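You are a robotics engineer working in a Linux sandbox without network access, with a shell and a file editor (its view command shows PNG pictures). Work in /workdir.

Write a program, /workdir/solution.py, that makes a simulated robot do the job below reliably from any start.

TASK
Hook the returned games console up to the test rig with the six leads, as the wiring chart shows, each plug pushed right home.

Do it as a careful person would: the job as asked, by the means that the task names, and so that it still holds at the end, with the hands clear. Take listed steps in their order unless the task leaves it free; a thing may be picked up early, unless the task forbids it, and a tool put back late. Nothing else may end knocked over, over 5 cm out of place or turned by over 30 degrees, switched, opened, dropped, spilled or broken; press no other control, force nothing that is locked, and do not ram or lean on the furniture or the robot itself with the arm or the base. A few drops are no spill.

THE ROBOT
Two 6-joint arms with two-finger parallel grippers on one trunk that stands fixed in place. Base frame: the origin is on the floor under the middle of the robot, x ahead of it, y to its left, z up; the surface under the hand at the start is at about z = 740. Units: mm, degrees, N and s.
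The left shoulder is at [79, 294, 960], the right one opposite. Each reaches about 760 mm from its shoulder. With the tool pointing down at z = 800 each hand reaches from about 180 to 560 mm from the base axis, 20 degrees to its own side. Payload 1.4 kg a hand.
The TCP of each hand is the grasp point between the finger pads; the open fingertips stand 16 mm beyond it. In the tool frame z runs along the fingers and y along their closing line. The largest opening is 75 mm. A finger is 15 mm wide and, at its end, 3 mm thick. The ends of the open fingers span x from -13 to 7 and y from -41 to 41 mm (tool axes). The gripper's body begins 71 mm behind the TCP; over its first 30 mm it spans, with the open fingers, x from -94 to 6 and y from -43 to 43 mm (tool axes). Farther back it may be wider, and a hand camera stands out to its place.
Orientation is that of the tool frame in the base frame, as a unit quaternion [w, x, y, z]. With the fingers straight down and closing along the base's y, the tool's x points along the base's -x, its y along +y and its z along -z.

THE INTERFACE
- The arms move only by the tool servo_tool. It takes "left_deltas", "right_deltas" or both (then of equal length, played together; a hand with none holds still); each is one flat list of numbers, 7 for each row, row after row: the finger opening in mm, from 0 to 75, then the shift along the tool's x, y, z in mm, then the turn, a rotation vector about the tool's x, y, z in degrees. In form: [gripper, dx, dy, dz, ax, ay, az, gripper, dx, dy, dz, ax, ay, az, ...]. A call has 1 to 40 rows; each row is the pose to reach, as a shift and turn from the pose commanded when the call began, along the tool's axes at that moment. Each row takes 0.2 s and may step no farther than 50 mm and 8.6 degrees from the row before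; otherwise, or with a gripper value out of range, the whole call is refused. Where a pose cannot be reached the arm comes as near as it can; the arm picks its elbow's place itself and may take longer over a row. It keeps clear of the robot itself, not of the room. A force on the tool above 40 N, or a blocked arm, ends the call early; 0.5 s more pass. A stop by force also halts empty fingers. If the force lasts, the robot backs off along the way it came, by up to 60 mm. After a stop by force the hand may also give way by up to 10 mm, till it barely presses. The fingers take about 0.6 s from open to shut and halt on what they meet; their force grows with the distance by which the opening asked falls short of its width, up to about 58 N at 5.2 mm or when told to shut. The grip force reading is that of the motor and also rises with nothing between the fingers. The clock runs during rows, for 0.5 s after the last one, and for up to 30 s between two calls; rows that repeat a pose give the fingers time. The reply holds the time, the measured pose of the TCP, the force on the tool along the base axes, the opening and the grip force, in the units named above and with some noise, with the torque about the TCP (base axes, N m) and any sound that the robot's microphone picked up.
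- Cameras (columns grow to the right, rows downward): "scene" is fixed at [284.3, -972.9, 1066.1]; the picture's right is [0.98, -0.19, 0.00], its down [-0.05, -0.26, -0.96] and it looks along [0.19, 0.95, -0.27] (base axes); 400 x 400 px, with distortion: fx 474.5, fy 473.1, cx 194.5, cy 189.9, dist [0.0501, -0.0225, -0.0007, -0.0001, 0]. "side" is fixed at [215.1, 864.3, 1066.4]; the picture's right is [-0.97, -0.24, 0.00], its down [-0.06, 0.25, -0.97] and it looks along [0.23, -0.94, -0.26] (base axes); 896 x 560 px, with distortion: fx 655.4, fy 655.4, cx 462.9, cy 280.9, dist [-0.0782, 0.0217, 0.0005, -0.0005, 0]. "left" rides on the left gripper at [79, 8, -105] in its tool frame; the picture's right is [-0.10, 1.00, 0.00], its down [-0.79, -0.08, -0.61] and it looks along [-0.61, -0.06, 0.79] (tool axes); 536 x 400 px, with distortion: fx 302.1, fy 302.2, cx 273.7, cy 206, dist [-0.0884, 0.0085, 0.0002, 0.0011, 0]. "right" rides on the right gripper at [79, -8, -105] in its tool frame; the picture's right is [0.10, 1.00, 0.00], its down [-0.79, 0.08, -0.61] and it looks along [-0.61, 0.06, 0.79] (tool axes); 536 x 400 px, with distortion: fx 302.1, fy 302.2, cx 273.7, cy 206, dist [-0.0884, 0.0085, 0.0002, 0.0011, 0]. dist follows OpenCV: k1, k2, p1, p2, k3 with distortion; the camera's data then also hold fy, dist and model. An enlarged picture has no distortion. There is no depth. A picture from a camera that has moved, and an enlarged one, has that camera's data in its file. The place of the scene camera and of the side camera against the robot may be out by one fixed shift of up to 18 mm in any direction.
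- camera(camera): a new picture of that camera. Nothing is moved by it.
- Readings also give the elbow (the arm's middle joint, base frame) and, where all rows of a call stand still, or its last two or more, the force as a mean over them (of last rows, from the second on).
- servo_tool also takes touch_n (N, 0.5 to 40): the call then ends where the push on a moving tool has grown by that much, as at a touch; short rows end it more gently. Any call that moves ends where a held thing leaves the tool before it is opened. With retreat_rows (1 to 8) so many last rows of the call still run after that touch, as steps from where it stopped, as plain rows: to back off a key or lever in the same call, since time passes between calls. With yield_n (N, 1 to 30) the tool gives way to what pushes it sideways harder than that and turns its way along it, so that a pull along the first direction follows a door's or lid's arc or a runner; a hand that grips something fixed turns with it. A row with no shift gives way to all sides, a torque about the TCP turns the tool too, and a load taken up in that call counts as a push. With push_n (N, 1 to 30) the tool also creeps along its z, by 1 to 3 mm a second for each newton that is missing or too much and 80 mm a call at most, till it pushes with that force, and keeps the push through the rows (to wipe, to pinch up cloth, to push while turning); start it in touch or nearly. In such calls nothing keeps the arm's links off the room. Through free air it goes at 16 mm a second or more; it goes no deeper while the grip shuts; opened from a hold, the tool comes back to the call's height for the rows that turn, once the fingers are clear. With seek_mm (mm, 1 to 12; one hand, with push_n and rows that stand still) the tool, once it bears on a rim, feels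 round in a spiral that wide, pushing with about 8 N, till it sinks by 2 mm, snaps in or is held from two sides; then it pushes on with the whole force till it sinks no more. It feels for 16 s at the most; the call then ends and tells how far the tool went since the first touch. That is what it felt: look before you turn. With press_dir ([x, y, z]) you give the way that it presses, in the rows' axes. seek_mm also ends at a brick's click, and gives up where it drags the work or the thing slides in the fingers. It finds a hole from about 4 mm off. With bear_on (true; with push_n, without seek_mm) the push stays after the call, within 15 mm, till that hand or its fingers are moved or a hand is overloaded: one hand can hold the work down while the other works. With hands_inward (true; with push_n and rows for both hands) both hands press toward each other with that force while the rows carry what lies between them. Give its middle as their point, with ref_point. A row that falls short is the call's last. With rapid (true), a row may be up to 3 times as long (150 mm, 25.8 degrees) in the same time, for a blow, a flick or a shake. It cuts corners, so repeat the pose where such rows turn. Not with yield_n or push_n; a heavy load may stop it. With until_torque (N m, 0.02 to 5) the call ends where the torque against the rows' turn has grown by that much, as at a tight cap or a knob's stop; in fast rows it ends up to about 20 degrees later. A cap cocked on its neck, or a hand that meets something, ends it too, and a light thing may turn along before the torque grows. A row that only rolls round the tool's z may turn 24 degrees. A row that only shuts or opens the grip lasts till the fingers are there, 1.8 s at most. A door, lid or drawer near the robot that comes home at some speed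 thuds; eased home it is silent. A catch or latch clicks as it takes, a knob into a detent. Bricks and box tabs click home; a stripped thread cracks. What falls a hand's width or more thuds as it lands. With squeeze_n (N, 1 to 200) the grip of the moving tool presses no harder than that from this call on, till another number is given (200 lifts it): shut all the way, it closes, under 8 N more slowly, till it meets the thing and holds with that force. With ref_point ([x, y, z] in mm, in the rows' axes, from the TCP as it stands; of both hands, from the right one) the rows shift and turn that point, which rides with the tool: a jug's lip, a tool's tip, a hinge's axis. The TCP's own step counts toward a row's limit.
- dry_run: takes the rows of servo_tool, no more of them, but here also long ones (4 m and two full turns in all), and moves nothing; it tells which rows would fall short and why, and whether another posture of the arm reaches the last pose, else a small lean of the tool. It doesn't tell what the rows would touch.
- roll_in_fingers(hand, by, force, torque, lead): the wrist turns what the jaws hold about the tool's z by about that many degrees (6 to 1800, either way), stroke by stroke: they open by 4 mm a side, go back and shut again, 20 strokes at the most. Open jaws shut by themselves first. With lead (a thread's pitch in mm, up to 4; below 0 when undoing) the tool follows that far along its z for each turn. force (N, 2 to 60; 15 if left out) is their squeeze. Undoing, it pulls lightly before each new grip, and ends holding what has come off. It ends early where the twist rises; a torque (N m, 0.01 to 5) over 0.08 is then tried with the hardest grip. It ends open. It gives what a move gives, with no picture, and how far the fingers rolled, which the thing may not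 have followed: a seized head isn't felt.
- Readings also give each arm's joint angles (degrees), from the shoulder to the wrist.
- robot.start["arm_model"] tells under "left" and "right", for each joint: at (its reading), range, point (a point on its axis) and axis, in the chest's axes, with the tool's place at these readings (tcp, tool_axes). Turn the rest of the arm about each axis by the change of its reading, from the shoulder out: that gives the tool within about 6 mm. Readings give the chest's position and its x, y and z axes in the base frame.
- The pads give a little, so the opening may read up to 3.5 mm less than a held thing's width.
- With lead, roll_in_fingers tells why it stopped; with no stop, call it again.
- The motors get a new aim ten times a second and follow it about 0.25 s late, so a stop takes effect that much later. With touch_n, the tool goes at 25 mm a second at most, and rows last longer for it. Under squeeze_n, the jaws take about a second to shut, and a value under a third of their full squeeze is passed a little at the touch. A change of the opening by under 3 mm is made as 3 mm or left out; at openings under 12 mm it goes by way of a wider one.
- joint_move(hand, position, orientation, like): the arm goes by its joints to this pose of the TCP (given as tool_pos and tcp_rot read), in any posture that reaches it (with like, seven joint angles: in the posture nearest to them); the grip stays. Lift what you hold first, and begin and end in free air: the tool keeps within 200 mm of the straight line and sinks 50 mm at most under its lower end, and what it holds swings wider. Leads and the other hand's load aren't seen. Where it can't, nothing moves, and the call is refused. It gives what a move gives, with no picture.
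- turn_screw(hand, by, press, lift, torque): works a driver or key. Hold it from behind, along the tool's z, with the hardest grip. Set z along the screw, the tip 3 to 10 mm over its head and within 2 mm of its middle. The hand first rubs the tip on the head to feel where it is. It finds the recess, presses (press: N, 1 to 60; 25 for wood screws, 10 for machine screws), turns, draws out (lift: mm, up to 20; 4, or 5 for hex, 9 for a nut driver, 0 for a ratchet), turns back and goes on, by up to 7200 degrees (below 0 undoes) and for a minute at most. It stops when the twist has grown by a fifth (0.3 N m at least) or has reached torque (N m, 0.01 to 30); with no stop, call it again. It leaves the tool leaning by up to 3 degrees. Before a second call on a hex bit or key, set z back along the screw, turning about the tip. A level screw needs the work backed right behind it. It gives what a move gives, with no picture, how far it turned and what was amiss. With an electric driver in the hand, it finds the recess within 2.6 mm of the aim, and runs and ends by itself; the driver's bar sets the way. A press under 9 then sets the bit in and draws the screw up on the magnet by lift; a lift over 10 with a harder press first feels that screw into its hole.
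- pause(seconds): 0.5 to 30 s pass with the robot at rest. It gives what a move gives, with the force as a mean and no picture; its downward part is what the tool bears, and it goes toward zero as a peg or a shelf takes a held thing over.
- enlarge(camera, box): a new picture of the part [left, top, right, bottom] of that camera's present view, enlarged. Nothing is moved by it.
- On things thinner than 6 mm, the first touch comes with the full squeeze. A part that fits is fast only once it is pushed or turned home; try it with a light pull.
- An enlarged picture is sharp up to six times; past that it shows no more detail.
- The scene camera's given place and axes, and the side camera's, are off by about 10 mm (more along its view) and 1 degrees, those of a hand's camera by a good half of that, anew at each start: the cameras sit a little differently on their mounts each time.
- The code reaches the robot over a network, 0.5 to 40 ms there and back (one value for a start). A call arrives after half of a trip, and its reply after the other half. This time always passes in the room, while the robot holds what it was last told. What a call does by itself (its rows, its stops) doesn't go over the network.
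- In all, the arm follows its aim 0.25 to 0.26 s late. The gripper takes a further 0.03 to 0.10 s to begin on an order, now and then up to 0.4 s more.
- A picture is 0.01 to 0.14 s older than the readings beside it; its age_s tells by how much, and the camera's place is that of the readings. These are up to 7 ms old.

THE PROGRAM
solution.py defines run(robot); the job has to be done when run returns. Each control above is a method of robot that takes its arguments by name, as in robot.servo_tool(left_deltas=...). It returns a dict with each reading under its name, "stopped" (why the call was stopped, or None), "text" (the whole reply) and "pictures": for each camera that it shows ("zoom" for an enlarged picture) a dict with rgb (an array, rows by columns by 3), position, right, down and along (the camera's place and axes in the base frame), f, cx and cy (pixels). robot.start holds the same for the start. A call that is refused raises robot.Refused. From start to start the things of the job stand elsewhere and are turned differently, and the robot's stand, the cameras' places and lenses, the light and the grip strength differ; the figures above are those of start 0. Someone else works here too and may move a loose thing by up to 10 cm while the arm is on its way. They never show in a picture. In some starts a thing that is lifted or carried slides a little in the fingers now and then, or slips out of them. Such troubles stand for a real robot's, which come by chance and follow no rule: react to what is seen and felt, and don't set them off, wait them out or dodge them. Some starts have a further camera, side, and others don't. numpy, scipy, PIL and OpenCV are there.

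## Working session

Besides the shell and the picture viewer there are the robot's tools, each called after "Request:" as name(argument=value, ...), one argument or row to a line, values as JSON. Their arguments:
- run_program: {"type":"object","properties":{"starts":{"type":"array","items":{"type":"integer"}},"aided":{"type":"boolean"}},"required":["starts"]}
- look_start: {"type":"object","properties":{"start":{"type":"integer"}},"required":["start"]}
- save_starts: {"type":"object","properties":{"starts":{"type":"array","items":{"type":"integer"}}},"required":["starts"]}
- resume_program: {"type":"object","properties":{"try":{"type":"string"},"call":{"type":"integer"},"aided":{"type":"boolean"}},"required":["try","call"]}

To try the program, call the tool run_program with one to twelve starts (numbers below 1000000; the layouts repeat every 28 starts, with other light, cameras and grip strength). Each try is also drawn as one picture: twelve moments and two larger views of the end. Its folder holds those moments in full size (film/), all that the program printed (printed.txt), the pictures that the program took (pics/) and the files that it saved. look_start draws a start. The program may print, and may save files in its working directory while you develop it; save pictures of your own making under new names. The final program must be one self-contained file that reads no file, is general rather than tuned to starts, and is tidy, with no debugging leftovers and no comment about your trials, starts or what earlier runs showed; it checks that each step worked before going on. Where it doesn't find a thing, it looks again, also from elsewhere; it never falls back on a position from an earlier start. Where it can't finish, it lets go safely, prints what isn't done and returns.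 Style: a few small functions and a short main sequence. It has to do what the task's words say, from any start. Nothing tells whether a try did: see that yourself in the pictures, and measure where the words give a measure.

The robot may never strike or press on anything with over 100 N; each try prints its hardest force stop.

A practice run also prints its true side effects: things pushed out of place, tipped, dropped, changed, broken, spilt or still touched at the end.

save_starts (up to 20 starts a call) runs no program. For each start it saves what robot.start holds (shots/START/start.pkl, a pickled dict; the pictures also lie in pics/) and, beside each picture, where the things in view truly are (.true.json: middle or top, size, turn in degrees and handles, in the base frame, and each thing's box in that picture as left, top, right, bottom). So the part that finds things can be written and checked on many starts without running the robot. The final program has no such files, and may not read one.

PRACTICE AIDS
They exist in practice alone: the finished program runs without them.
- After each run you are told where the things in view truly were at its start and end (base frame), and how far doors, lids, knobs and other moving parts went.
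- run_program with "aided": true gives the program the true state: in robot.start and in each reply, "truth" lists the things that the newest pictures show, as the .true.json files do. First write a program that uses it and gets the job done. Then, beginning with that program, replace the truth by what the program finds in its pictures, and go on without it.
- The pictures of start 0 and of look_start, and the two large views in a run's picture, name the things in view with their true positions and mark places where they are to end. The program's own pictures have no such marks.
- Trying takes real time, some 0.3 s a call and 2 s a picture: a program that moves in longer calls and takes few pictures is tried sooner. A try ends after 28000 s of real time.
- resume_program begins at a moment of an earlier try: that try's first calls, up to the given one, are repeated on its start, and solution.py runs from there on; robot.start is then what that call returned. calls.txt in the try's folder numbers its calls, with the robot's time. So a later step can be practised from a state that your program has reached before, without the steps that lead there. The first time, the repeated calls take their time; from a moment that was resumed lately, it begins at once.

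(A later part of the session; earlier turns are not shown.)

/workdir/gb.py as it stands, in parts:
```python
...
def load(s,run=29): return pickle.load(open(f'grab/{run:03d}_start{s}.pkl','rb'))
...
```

View /workdir/tmp/a.png

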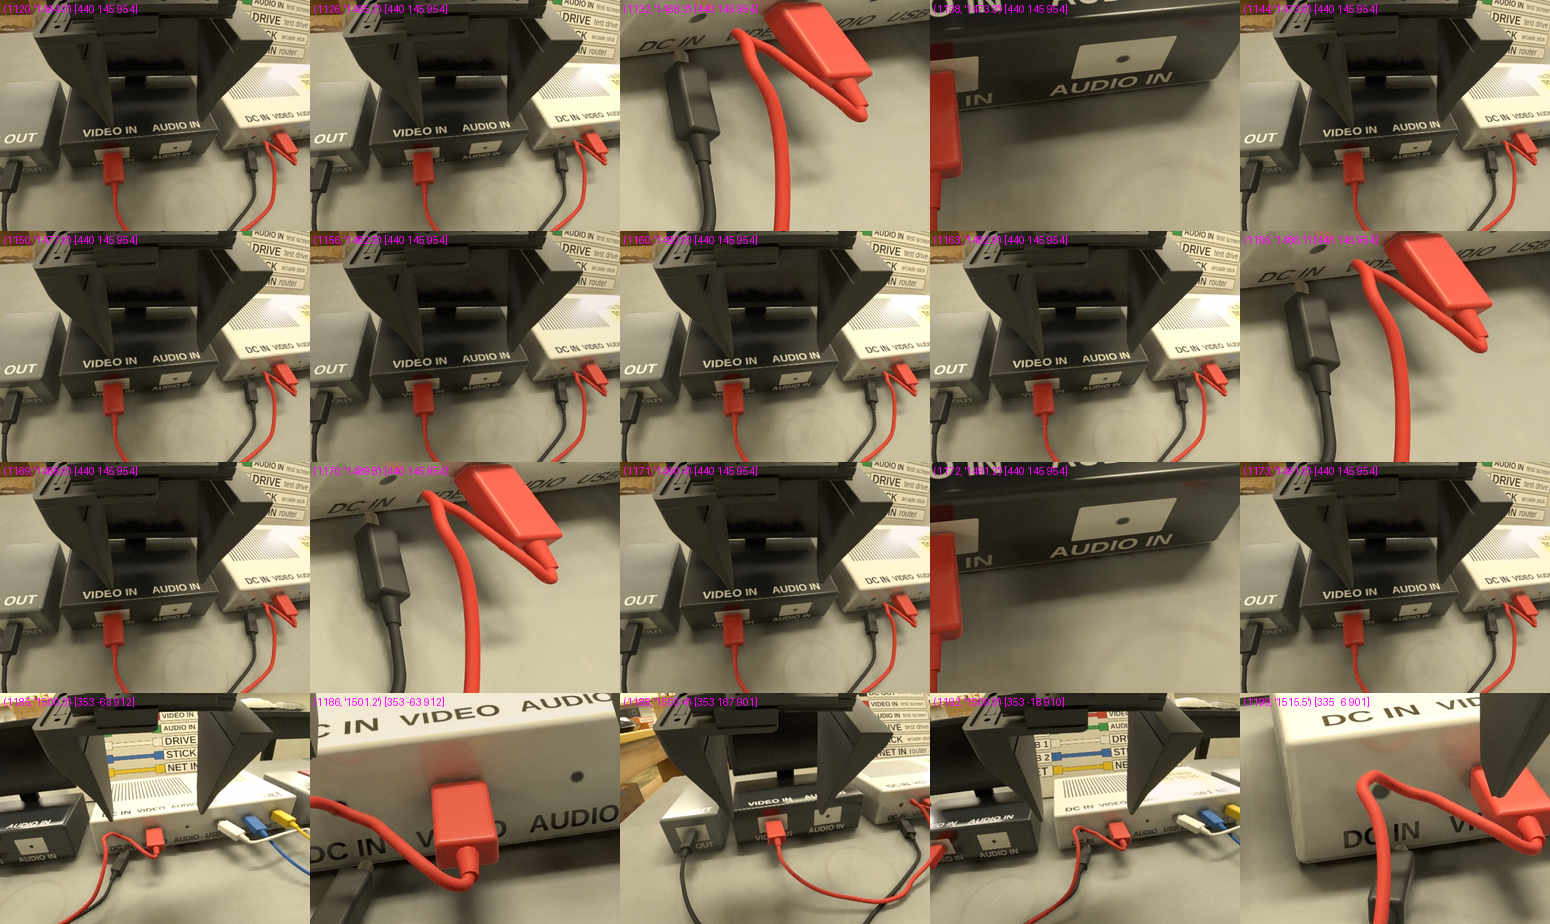

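```bash
cd /workdir; awk '$1>=1020 && $1<=1100 {printf "%s:%s:%s ",$1,$2,substr($4,1,1)}' runs/047_start213/calls.txt; echo; python3 - <<'EOF'
import glob,json,numpy as np
d='runs/047_start213'
fs=sorted([f for f in glob.glob(d+'/pics/*.json') if '/000_' not in f],key=lambda f:int(f.split('/')[-1].split('_')[0]))
calls=[int(l.split()[0]) for l in open(d+'/calls.txt') if l.split()[-1] in('camera','enlarge')]
last=None
for n,f in zip(calls,fs):
    j=json.load(open(f)); p=np.int32(j['position']).tolist()
    if 1035<n<1125 and p!=last: print(n,f.split('_')[-1][:4],p,end='; ')
    last=p
EOF
```

```text
1020:1329.2:s 1021:1331.9:s 1022:1334.6:s 1023:1337.3:s 1024:1337.3:c 1025:1340.6:s 1026:1343.3:s 1027:1346.0:s 1028:1348.7:s 1029:1348.7:c 1030:1352.0:s 1031:1354.8:s 1032:1357.5:s 1033:1360.2:s 1034:1360.2:c 1035:1363.5:s 1036:1366.2:s 1037:1369.1:s 1038:1371.8:s 1039:1371.8:c 1040:1376.1:s 1041:1376.1:c 1042:1376.7:e 1043:1377.7:s 1044:1380.4:s 1045:1383.1:s 1046:1385.8:s 1047:1388.5:s 1048:1388.5:c 1049:1391.9:s 1050:1394.6:s 1051:1397.3:s 1052:1400.0:s 1053:1400.0:c 1054:1403.3:s 1055:1406.1:s 1056:1408.8:s 1057:1411.5:s 1058:1411.5:c 1059:1414.8:s 1060:1417.5:s 1061:1420.2:s 1062:1423.0:s 1063:1423.0:c 1064:1427.1:s 1065:1427.1:c 1066:1427.7:e 1067:1429.7:s 1068:1429.7:c 1069:1432.1:s 1070:1433.0:s 1071:1434.3:s 1072:1435.7:s 1073:1437.1:s 1074:1437.1:c 1075:1437.9:e 1076:1440.5:s 1077:1440.5:c 1078:1441.4:e 1079:1443.2:s 1080:1443.3:c 1081:1444.6:e 1082:1445.3:c 1083:1446.5:e 1084:1447.2:c 1085:1448.5:e 1086:1449.1:c 1087:1449.9:e 1088:1450.3:c 1089:1450.3:c 1090:1450.3:c 1091:1450.4:c 1092:1450.4:c 1093:1450.5:c 1094:1450.5:c 1095:1450.6:c 1096:1450.6:c 1097:1450.8:c 1098:1452.1:e 1099:1452.8:c 1100:1454.1:e 
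1039 righ [369, -276, 850]; 1041 righ [382, -277, 852]; 1048 righ [373, -279, 840]; 1053 righ [373, -278, 838]; 1058 righ [371, -278, 839]; 1063 righ [372, -280, 840]; 1065 righ [387, -280, 836]; 1068 righ [393, -277, 839]; 1074 righ [356, -274, 900]; 1077 righ [352, -567, 904]; 1078 zoom [352, -568, 904]; 1080 left [440, 145, 954]; 
```

```bash
cd /workdir; ls; wc -l src/*; cmp solution.py sol046_final.py && echo same
```

```text
__pycache__
a5.py
ba.py
ba2.py
base.py
core.py
dbg.py
ds.py
ds2.py
ds3.py
ds4.py
ds5.py
dv.py
e1.py
e10.py
e11.py
e12.py
e13.py
e14.py
e14b.py
e15.py
e16.py
e2.py
e3.py
e4.py
e5.py
e6.py
e7.py
e8.py
e8_base.py
e9.py
ed.py
ev.sh
fin.py
gb.py
grab
grab.py
harness.py
lg.py
lg.sh
lint.py
lv.sh
mk.sh
mkt.sh
mkx.sh
mont.py
o1.py
o2.py
o3.py
ov.py
pf.py
pics
pv.py
rp.py
runs
rv.py
sh.py
shots
sm.py
sol029.py
sol034.py
sol038.py
sol039.py
sol041.py
sol043.py
sol045.py
sol046_final.py
solution.py
src
src_old1
src_old10
src_old2
src_old3
src_old4
src_old5
src_old6
src_old7
src_old8
src_old9
start0
sv.py
t1.py
t10.py
t100.py
t101.py
t102.py
t103.py
t104.py
t105.py
t106.py
t107.py
t108.py
t109.py
t11.py
t110.py
t111.py
t12.py
t13.py
t14.py
t15.py
t16.py
t17.py
t18.py
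t19.py
t2.py
t20.py
t21.py
t22.py
t23.py
t24.py
t25.py
t26.py
t27.py
t28.py
t29.py
t3.py
t30.py
t31.py
t32.py
t33.py
t34.py
t35.py
t36.py
t37.py
t38.py
t39.py
t3a.py
t4.py
t40.py
t41.py
t42.py
t43.py
t44.py
t45.py
t46.py
t47.py
t48.py
t49.py
t5.py
t50.py
t51.py
t52.py
t53.py
t54.py
t55.py
t56.py
t57.py
t58.py
t59.py
t6.py
t60.py
t61.py
t62.py
t63.py
t64.py
t65.py
t66.py
t67.py
t68.py
t69.py
t7.py
t70.py
t71.py
t72.py
t73.py
t74.py
t75.py
t76.py
t77.py
t78.py
t79.py
t8.py
t80.py
t81.py
t82.py
t83.py
t84.py
t85.py
t86.py
t87.py
t88.py
t89.py
t9.py
t90.py
t91.py
t92.py
t93.py
t94.py
t95.py
t96.py
t97.py
t98.py
t99.py
tmp
tr.py
vw.py
x1.py
x2.sh
x_common.py
yel.py
  101 src/a_head.py
   56 src/b_view.py
  146 src/c_face.py
  137 src/d_plug.py
   88 src/d_spot.py
  214 src/e_hand.py
  156 src/f_find.py
  194 src/g_pick.py
  269 src/h_dock.py
  246 src/z_main.py
 1607 total
same
```

```bash
cd /workdir; cat src/z_main.py; cat src/e_hand.py
```

```text
# ---------------------------------------------------------------- the job

Job = namedtuple("Job", "hand lead docks taken")  # taken: points on the bench that the other leads take up


def ports(job):
    return [dock.origin for dock in job.docks if dock.state == HOME]


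def inner_first(hand, ends):
    return sorted(ends, key=lambda plug: plug[1, 3] * hand.sign)


def first_end_first(job, ends):
    """A lead's ends in their order: the console's first, unless that leaves much slack or the other out of reach."""
    inner, outer = inner_first(job.hand, ends)
    spans = [np.linalg.norm(dock.origin - (70, 0, 0) - other[:3, 3]) for dock, other in zip(job.docks, (outer, inner))]
    dragged = outer @ pose((min(0, job.lead.cable - spans[0]), 0, 0))
    handy = job.hand.strain(dragged @ hold_on(job.lead)) < 8
    say('  ends', spans, job.hand.strain(dragged @ hold_on(job.lead)), job.hand.strain(outer @ hold_on(job.lead)))  # DEV
    return [inner, outer] if handy and spans[0] + 120 > spans[1] else [outer, inner]


def cable_pinch(job, views, point, sign):
    """The tool's pose for a pinch of the lead's cable, as near to a point as may be, or with sign -1 as far from it."""
    strands = [strand for view in views for strand in spot_strands(view, job.lead, bench_height(job.hand))]
    for strand in sorted(strands, key=lambda strand: sign * np.linalg.norm(strand[:3, 3] - point)):
        for yaw in sorted((heading(strand), heading(strand) - 180), key=abs):
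            tool = tool_at(strand[:3, 3] + (0, 0, FINGERTIP - 2.5), yaw, TILT)
            if finger_room(job.hand, tool, 30) > 20 and can_pinch(job.hand, tool, 30):
                return tool
    raise Setback("no free stretch of the cable is to be seen")


def draw_out(job, views):
    """Pinch the cable of a plug that is hidden or out of reach, and draw it out onto the open bench."""
    hand, anchor = job.hand, (*ports(job), job.docks[0].origin)[0] - (45, 0, 0)
    tool = cable_pinch(job, views, anchor, -1)
    say('== DRAW', job.lead.name, tool[:2, 3])  # DEV
    hand.travel(pose((0, 0, 70)) @ tool)
    tool = cable_pinch(job, [hand.look()], tool[:3, 3], 1)
    hand.grip = 30
    hand.line_up(pose((0, 0, 18)) @ tool, (0, 0, -35), 1.5, 2)
    lower(hand, tool, -upward(tool), 20)
    hand.send(hand.aim, grip=0, wait=3)
    way = (anchor - tool[:3, 3]) * (1, 1, 0)
    way[0] -= min(np.linalg.norm(way), 170)
    say('  draw', tool[:2, 3], way, hand.opening)  # DEV
    drag(hand, pose(way * min(1, 120 / np.linalg.norm(way))) @ hand.aim)


def find_plug(job, attempt):
    """Go over one of the lead's loose plugs.  Gives its pose, and whether another cable runs along it."""
    views = survey(job.hand, (0, 20, -20)[attempt % 3])
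    plugs = loose_plugs(job.hand, views, job.lead, ports(job))
    if plugs and not ports(job):
        ends = first_end_first(job, both_ends(job.lead, plugs))
        plugs = ends + [plug for plug in plugs if not any(plug is end for end in ends)]
    for plug in [plug for plug in plugs if may_be_loose(job.hand, job.lead, plug, ports(job))][:4]:
        with suppress(Setback):
            say('  try', job.lead.name, plug[:2, 3], heading(plug))  # DEV
            return hover(job.hand, job.lead, plug, ports(job))
    if attempt > 1:
        draw_out(job, views)
    raise Setback("no loose plug is within reach")


def freer_place(job, plug, pinch):
    """A pose near a plug's where it would lie handier for the arm and clearer of the boxes and the other cables.

    A rolled plug is to go well forward, to draw out the bends of its cable that keep it so.
    """
    def placed(shift, turn):
        return pose(spot + shift, (0, 0, turn)) @ pose(-spot) @ level(plug)

    def worth(move):
        (shift, turn), place, forward = move, placed(*move), move[0] @ plug[:3, 0]
        room = room_before_boxes(hand, apply(place, body_corners(lead, tip=lead.tip))).min()
        tug = sum(np.linalg.norm(spot + shift - port) - max(np.linalg.norm(spot - port), 0.9 * lead.cable)
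                  for port in ports(job))
        return (min(clearance(job.taken, spot + shift), 32) + 2 * min(room, 28 + roll) - 3 * max(0, tug)
                - 2 * max(-5, hand.strain(place @ hold_on(lead))) - 2 * max(0, hand.strain(place @ pinch))
                - 0.15 * np.linalg.norm(shift) - 0.7 * abs(turn) + 0.25 * min(0, forward) + roll / 150 * forward)

    hand, lead, spot, roll = job.hand, job.lead, grip_spot(job.lead, plug), min(abs(marked_roll(plug)), 50)
    shifts = [far * pose(turn=(0, 0, way))[:3, 0] for far in (25, 40, 55, 75) for way in range(0, 360, 30)]
    return placed(*max(itertools.product(shifts, (0, -35, 35)), key=worth))


def pull_clear(job, plug, attempt):
    """Draw a plug to a freer place by its cable and roll it flat on the way; one on edge either way round by turns."""
    hand, lead, plug = job.hand, job.lead, hover(job.hand, job.lead, plug, ports(job))[0]
    back = 12 if marked_roll(plug) else (17, 24, 32)[attempt % 3]
    if abs(roll_of(plug)) > 60 and attempt % 3 == 1:
        plug = plug @ pose(turn=(180, 0, 0))
    hold, room = plan_pinch(hand, lead, plug, back)
    check(hold is not None, "the plug is out of reach")
    place = freer_place(job, plug, hold)
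    say('  PULL', lead.name, grip_spot(lead, plug)[:2], grip_spot(lead, place)[:2], int(heading(place) - heading(plug)), clearance(job.taken, grip_spot(lead, plug)), clearance(job.taken, grip_spot(lead, place)), hand.strain(plug @ hold_on(lead)), hand.strain(place @ hold_on(lead)))  # DEV
    close_on(hand, lead, plug, hold, room, 18, 20)
    drag(hand, laid_flat(hand, hand.aim, plug, place))


def fill(job, attempt):
    """Take a loose plug to an empty socket; where that fails, leave it ready for another try."""
    hand, (plug, covered) = job.hand, find_plug(job, attempt)
    dock = [dock for dock in job.docks if dock.state != HOME][-1 if plug[1, 0] * hand.sign > 0 else 0]
    say('==', job.lead.name, dock.socket.label, plug[:2, 3], heading(plug))  # DEV
    if covered and attempt < 4:
        say('CROWDED covered')  # DEV
        job.taken.extend(lane([plug @ pose((x, 0, 0)) for x in (40, -100)]))
        return pull_clear(job, plug, attempt)
    dock.plan()
    try:
        dock.held = pick_up(hand, job.lead, plug, dock.tilt)
    except Crowded:
        say('CROWDED', sys.exc_info()[1])  # DEV
        let_go(hand)
        return pull_clear(job, plug, attempt)
    dock.rest = laid_flat(hand, pose((0, 0, -75)) @ hand.aim, plug, level(plug))
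    serve(dock, plug_in)


def tend(job, attempt):
    """Look at a lead's two sockets and do the next thing that they need.  Tells whether both plugs were home."""
    for dock in job.docks:
        depth = inspect(dock)
        if depth is None or dock.rest is None:
            dock.state = EMPTY
        elif dock.state == DOUBTFUL:
            say('== again PULL', dock.socket.label, depth)  # DEV
            serve(dock, pull_lightly)
            return False
        elif dock.state != HOME:
            say('== again', dock.socket.label, depth)  # DEV
            serve(dock, push_again, depth)
            return False
    if len(ports(job)) == 2:
        return True
    fill(job, attempt)
    return False


def connect(job, attempts):
    """Work on a lead till both of its plugs are seen home.  Tells whether they already were."""
    for attempt in attempts:
        with suppress(Setback):
            if tend(job, attempt):
                break
        let_go(job.hand)
    park(job.hand)
    return attempt == attempts[0]


def look_round(hands):
    """Learn how the cameras sit and find the boxes with each hand.  Gives each hand's views of the bench."""
    guess, views = np.array([535, -60, BENCH + SOCKET_HEIGHT]), {}
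    for hand in hands.values():
        park(hand)
    for hand in hands.values():
        hand.find_fingertips([look_from(hand, (x, hand.sign * y, 880), -5)
                              for x, y in ((355, 330), (380, 200), (368, 70))])
        check(find_face(hand, "rig", guess), "the rig isn't to be seen")
        guess = hand.faces["rig"]
        check(find_face(hand, "console", guess - (10, 0, 0)), "the console isn't to be seen")
        views[hand.side] = survey(hand)
        park(hand)
    return views


def bow(one, other):
    """Points that a lead takes up when it's plugged into these two docks: its cable's bow, and room by its plugs."""
    half, turn = (one.origin - other.origin)[1] / 2, np.linspace(0, np.pi, 50)
    deep = np.sqrt(max(0, 2 * ((one.lead.cable + 6) / np.pi) ** 2 - half ** 2))
    cable = (one.origin + other.origin)[:2] / 2 + np.c_[-40 - deep * np.sin(turn), half * np.cos(turn)]
    return [*cable, *(dock.origin[:2] + (x, y) for dock in (one, other) for x in (-55, -35, -15) for y in (-14, 0, 14))]


def hooks(taken, docks, ends):
    """How many of a lead's ends would lie inside a bow and carry its cable along to a socket outside it."""
    def inside(point):
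        return cv2.pointPolygonTest(cv2.convexHull(np.float32(taken)), point[:2].tolist(), False) > 0

    return sum(inside(grip_spot(dock.lead, plug)) and not inside(dock.origin - (30, 0, 0))
               for dock, plug in zip(docks, inner_first(docks[0].hand, ends)))


def hindrance(first, later, ends):
    """How much it hampers the work to plug in the first pair of docks before the later one."""
    def crowding(lead, taken, room):
        return sum(max(0, room - clearance(taken, grip_spot(lead, plug))) ** 2 for plug in ends[lead])

    lead, taken, cable = later[0].lead, bow(*first), lane(ends[later[0].lead])
    detours = [sum(np.linalg.norm(dock.origin[:2] - (40, 0) - point) for dock in later) - lead.cable
               for point in taken if clearance(cable, point) < 7]
    inward = 0 < later[0].socket.y / first[0].socket.y < 1
    return (crowding(lead, taken, 40) + 8 * crowding(first[0].lead, cable, first[0].lead.body[1] / 2 + 16)
            + 0.1 * (max([40] + detours) - 40) ** 2 + 1500 * hooks(taken, later, ends[lead]) + 120 * inward)


def plan_jobs(docks, ends, under):
    """The leads in the order that takes the upper ones first and keeps each clearest of the other cables."""
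    pairs = {lead: [dock for dock in docks if dock.lead is lead] for lead in LEADS}
    costs = {(a, b): hindrance(pairs[a], pairs[b], ends) + 1500 * ((a, b) in under)
             for a, b in itertools.permutations(LEADS, 2)}
    say('under', [(a.name, b.name) for a, b in under])  # DEV
    order = min(itertools.permutations(LEADS), key=lambda leads: sum(map(costs.get, itertools.combinations(leads, 2))))
    say('order', [lead.name for lead in order], [(a.name, b.name, int(costs[a, b])) for a, b in itertools.combinations(order, 2) if costs[a, b] > 150])  # DEV
    return [Job(pairs[lead][0].hand, lead, pairs[lead], [point for first in order[:k] for point in bow(*pairs[first])])
            for k, lead in enumerate(order)]


def make_room(job, ends):
    """Draw this lead's plugs aside where an earlier lead's cable would come to lie over them."""
    covered = [plug for plug in ends[job.lead] if clearance(job.taken, grip_spot(job.lead, plug)) < 18]
    job.taken.extend(point for lead in LEADS if lead is not job.lead for point in lane(ends[lead]))
    for plug in covered:
        for attempt in range(2):
            with suppress(Setback):
                say('== room', job.lead.name, plug[:2, 3])  # DEV
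                pull_clear(job, plug, attempt)
                break
            let_go(job.hand)
        park(job.hand)


def run(robot):
    states = dict.fromkeys(SOCKETS, EMPTY)
    hands = {side: Hand(robot, side, states) for side in ("left", "right")}
    docks = [Dock(hands[socket.lead.hand], socket) for socket in SOCKETS]
    with suppress(Setback):
        views = look_round(hands)
        ends = {lead: both_ends(lead, loose_plugs(hands[lead.hand], views[lead.hand], lead)) for lead in LEADS}
        jobs = plan_jobs(docks, ends, crossings(hands, views, ends))
        for job in jobs:
            make_room(job, ends)
        for first in range(0, 24, 6):
            untouched = [connect(job, range(first, first + 6)) for job in jobs]
            say('seated', sum(dock.state == HOME for dock in docks))  # DEV
            if all(untouched):
                break
    for socket in SOCKETS:
        if states[socket] != HOME:
            print(f"Not done: the {socket.lead.name} plug isn't home in {socket.label}.")

# ---------------------------------------------------------------- arms

JOINTS = [0, 1, 3, 4, 5, 6]
FRICTION = np.array([0.26, 0.95, 0.55, 0.35, 0.4, 0.33])  # how far each joint trails its aim
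RUN_UP = np.array([1.3, 3, 2.6, 1.8, 1.6, 1.5])  # how far each joint has to turn till it trails steadily
MOST_SAG = np.array([2, 2.5, 2.5, 6, 6, 4])  # how far each joint's aim may be set off against a load
STIFFNESS = np.array([80, 80, 80, 10, 10, 10])  # N m to the radian
FINGER = ((16, -7, 2.6), (0, -17, 5.2), (-16, -29, 9.2), (-52, -57, 23), (-71, -94, 25))  # z, front x, thickness
FINGER_BACK = 6.5
FINGERTIP = 16.5  # how far below the TCP the leaning fingers end
TILT = 25  # the fingers' forward lean on a plug, which keeps them off the boxes
MOST_LEAN = 48  # how far the fingers may lean sideways on the bench


def tool_at(point, yaw=0.0, tilt=0.0):
    return pose(point, (0, 0, yaw)) @ pose(turn=(0, 180 - tilt, 0))


def finger_pieces(opening, margin):
    """The corners of convex pieces that make up the fingers, in the tool's frame."""
    for side, ends in itertools.product((-1, 1), zip(FINGER, FINGER[1:])):
        yield np.array([(x, side * (opening / 2 + y), z + margin) for z, front, thick in ends
                        for x in (front - margin, FINGER_BACK + margin) for y in (-margin, thick + margin)])


class Hand:
    """One arm with its gripper and camera.  Its poses are those that the motors read."""

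    def __init__(self, robot, side, states):
        self.robot, self.side, self.sign, self.states = robot, side, 1 if side == "left" else -1, states
        self.model = {key: np.array(value, float) for key, value in robot.start["arm_model"][side].items()}
        self.chest = np.round(robot.start["chest position"])
        self.snapped, self.grip, self.lag, self.drive, self.sags = False, 75, np.zeros(6), np.zeros(6), [np.zeros(6)]
        self.read(robot.start)
        self.aim, self.aim_known = self.tool, False
        self.lens = View(robot.start["pictures"][side])
        self.told_mount = self.mount = None
        self.bench, self.faces, self.turns = None, {}, {}

    def call(self, control, **arguments):
        try:
            reply = getattr(self.robot, control)(**arguments)
        except self.robot.Refused as refusal:
            raise Setback(str(refusal)) from refusal
        self.listen(str(reply.get("heard")))
        if reply.get('heard'): say('  HEARD', control, reply['heard'])  # DEV
        return reply

    def listen(self, heard):
        """A plug snaps as it goes home and pops as it comes loose, which casts doubt on those near the hand."""
        self.snapped = (self.snapped or "snap" in heard) and "pop" not in heard
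        if "pop" in heard:
            self.states.update({socket: DOUBTFUL for socket in self.filled()
                                if abs(self.place_of(socket)[1] - self.tool[1, 3]) < 40})

    def filled(self):
        return [socket for socket in SOCKETS if self.states[socket] != EMPTY]

    def place_of(self, socket):
        return self.faces[socket.face] + (0, socket.y, 0)

    def read(self, reply):
        w, x, y, z = reply[self.side + "_tcp_rot"]
        self.tool = pose(reply[self.side + "_tool_pos"], np.degrees(Rotation.from_quat([x, y, z, w]).as_rotvec()))
        self.force = np.array(reply[self.side + "_wrist_force"])  # DEV
        self.opening = reply[self.side + "_width"]
        self.posture = list(reply[self.side + "_joint angles"])
        self.joints = np.array(self.posture)[JOINTS]
        self.stopped = reply.get("stopped") or "out of reach" in reply.get("text", "")
        self.reply = reply  # DEV

    def forward(self, joints):
        """The tool's pose at these joint angles, and how it shifts and turns for a degree of each."""
        T, axes, pivots = pose(self.chest), [], []
        for k, angle in zip(JOINTS, joints):
            axis, pivot = unit(self.model["axis"][k]), self.model["point"][k]
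            axes.append(T[:3, :3] @ axis)
            pivots.append(apply(T, pivot))
            T = T @ pose(pivot, axis * (angle - self.model["at"][k])) @ pose(-pivot)
        T = T @ pose(self.model["tcp"], np.degrees(Rotation.from_matrix(self.model["tool_axes"].T).as_rotvec()))
        return T, np.c_[np.radians(np.cross(axes, T[:3, 3] - pivots)), axes].T

    def inverse(self, tool):
        joints = self.joints.copy()
        for _ in range(30):
            T, J = self.forward(joints)
            step = np.linalg.lstsq(J, (offset(T, tool).reshape(2, 3) @ T[:3, :3].T).ravel(), rcond=None)[0]
            joints += step * min(1, 20 / (abs(step).max() + 1e-9))
            if abs(step).max() < 1e-3:
                break
        return (joints + 180) % 360 - 180

    def jump(self, tool):
        """Go by the joints, in free air."""
        x, y, z, w = Rotation.from_matrix(tool[:3, :3]).as_quat().tolist()
        self.read(self.call("joint_move", hand=self.side, position=tool[:3, 3].tolist(), orientation=[w, x, y, z],
                            like=self.posture))
        self.aim, self.aim_known = tool, not self.stopped

    def send(self, *aims, speed=150, grip=None, wait=0, may_stop=False):
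        """Lead the arm's aim through these poses."""
        self.grip = self.grip if grip is None else grip
        path = [self.aim]
        for aim in aims:
            start, step = path[-1], offset(path[-1], aim)
            rows = int(max(np.linalg.norm(step[:3]) / (0.2 * speed), np.linalg.norm(step[3:]) / max(8, speed / 30))) + 1
            path += [moved(start, step * (k + 1) / rows) for k in range(rows)]
        path = path[1:] + path[-1:] * wait
        for first in range(0, len(path), 40):
            part = path[first:first + 40]
            rows = [float(value) for aim in part for value in (self.grip, *offset(self.aim, aim))]
            self.read(self.call("servo_tool", **{self.side + "_deltas": rows}, rapid=speed > 250))
            self.aim = part[-1]
            if self.stopped:
                say('  STOP', self.reply['stopped'], [l for l in self.reply['text'].split('\n') if 'out of reach' in l])  # DEV
                self.aim, self.aim_known = self.tool, False
                check(may_stop, "the arm was stopped")
                return

    def rise(self):
        """Go up into free air, and there make sure of the aim."""
        if self.aim[2, 3] < 830:
            self.send(pose((0, 0, 850 - self.aim[2, 3])) @ self.aim, may_stop=True)
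        if not self.aim_known:
            with suppress(Setback):
                self.jump(pose((0, 0, np.clip(870 - self.tool[2, 3], -10, 15))) @ self.tool)

    def travel(self, tool, may_stop=False):
        """Rise and go to a pose with open fingers, turning the way round that the wrist can."""
        self.rise()
        self.lag = np.median(self.sags, 0) + self.drive
        midway = self.forward((self.joints + self.inverse(tool)) / 2)[0]
        midway[:3, 3] = (self.aim + tool)[:3, 3] / 2
        self.send(midway, tool, speed=240, grip=75, may_stop=may_stop)

    def strain(self, tool):
        """By how many degrees a joint would leave its handy range at this pose; below 0 where there's some to spare."""
        joints, (low, high) = self.inverse(tool), self.model["range"][JOINTS].T
        if abs(offset(self.forward(joints)[0], tool)).max() > 1:
            return 99
        return max(24 - joints[2], joints[2] - high[2] + 15, *(low + 3 - joints), *(joints - high + 3))

    def can_reach(self, tool):
        return self.strain(tool) < 0

    def line_up(self, tool, run, within, tries):
        """Come to rest at a pose after a run, so that each joint's friction is taken up for going on that way."""
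        goal = self.inverse(tool)
        run_up = goal - self.inverse(pose(np.negative(run)) @ tool)
        drive, run_up = np.sign(run_up) * FRICTION, np.sign(run_up) * np.maximum(abs(run_up), RUN_UP)
        self.lag, self.drive = self.lag - self.drive + drive, drive
        for _ in range(tries):
            self.send(*(self.forward(goal + self.lag - share * run_up)[0] for share in (1, 1, *np.linspace(1, 0, 9))))
            error, miss = goal - self.inverse(self.tool), self.tool[:3, 3] - tool[:3, 3]
            self.lag += np.clip(error, -2, 2) * np.clip(abs(error) / 0.3, 0.5, 1)
            self.lag = drive + np.clip(self.lag - drive, -MOST_SAG, MOST_SAG)
            say('   line', miss, self.lag - self.drive)  # DEV
            if np.linalg.norm(np.cross(miss, unit(run))) < within and np.linalg.norm(miss) < 3 * within:
                self.sags.append(self.lag - drive)
                break
        check(np.linalg.norm(miss) < 16, "the hand is held back")

    def aim_for(self, tool, push=(0, 0, 0), point=(0, 0, 0)):
        """The aim that brings the lined-up tool to a pose, and makes a point of it push there with a force."""
        joints = self.inverse(tool)
        wrench = np.r_[push, np.cross(tool[:3, :3] @ point, push) * np.radians(1)]
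        torque = np.degrees(self.forward(joints)[1].T @ wrench) / 1000
        return self.forward(joints + self.lag + np.degrees(torque / STIFFNESS))[0]

    def relax(self):
        """Stop pushing on what the tool holds or touches."""
        self.send(self.forward(self.inverse(self.tool) + self.lag - self.drive)[0], speed=240, may_stop=True)

    def view(self, picture):
        """A picture of this hand's camera, with the fingers masked."""
        view = View(picture)
        if self.mount is None:
            self.told_mount = self.mount = np.linalg.solve(self.tool, view.camera)
        view.tool = view.camera @ np.linalg.inv(self.told_mount)
        view.camera = view.tool @ self.mount
        for piece in (*finger_pieces(self.opening, 0.3), corners((-94, -62, -85), (9, 62, -58))):
            view.hide(apply(view.tool, piece))
        return view

    def look(self, at=None, span=0):
        """The camera's whole view, or an enlarged one that reaches span mm to each side of a point."""
        if at is None:
            return self.view(self.call("camera", camera=self.side)["pictures"][self.side])
        self.lens.camera, size = self.tool @ self.mount, np.array(self.lens.rgb.shape[1::-1])
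        half = size / 2 * np.clip(2 * span * self.lens.scale(at) / size[0], 1 / 6, 0.98)
        middle = np.clip(self.lens.pixel(at), half, size - half)
        box = np.round(np.r_[middle - half, middle + half]).astype(int).tolist()
        return self.view(self.call("enlarge", camera=self.side, box=box)["pictures"]["zoom"])

    def find_fingertips(self, views):
        """Learn where the camera sits against the open fingers, from views in which only they stay the same."""
        slopes, angles = grid(np.arange(-0.55, 0.55, 0.001), np.radians(np.arange(20, 44, 0.05)))
        rays = np.stack([-np.sin(angles), slopes, np.cos(angles)], -1)
        image = np.max([v.sample(v.pixel(v.eye + 99 * rays @ v.tool[:3, :3].T))[0].mean(2) for v in views], 0)
        dark = np.uint8(image < (np.percentile(image, 60) + np.percentile(image, 4)) / 2)
        dark = cv2.morphologyEx(dark, cv2.MORPH_OPEN, np.ones((51, 1)))
        tips = []
        for columns in (slopes[0] < 0, slopes[0] >= 0):
            _, parts = cv2.connectedComponents(dark * columns)
            finger = parts == np.bincount(parts[-1][parts[-1] > 0]).argmax()
            row = np.argmax(finger.sum(1) > 6) + 20
            tips.append((angles[row, 0], slopes[row][finger[row]].mean()))
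        (angle, slope), (skew, spread) = np.mean(tips, 0), np.subtract(tips[1], tips[0])
        sight = np.array([-np.sin(angle), slope, np.cos(angle)])
        self.mount = pose(turn=-np.degrees(skew / spread) * sight) @ self.mount
        self.mount[:3, 3] = (FINGER_BACK, 0, 11.3) - sight * (self.opening + 2.9) / spread
        say('camera roll', -np.degrees(skew / spread), self.mount[:3, 3] - self.told_mount[:3, 3])  # DEV
        self.bench = np.median(views[1].rgb[:150].reshape(-1, 3), 0)
```

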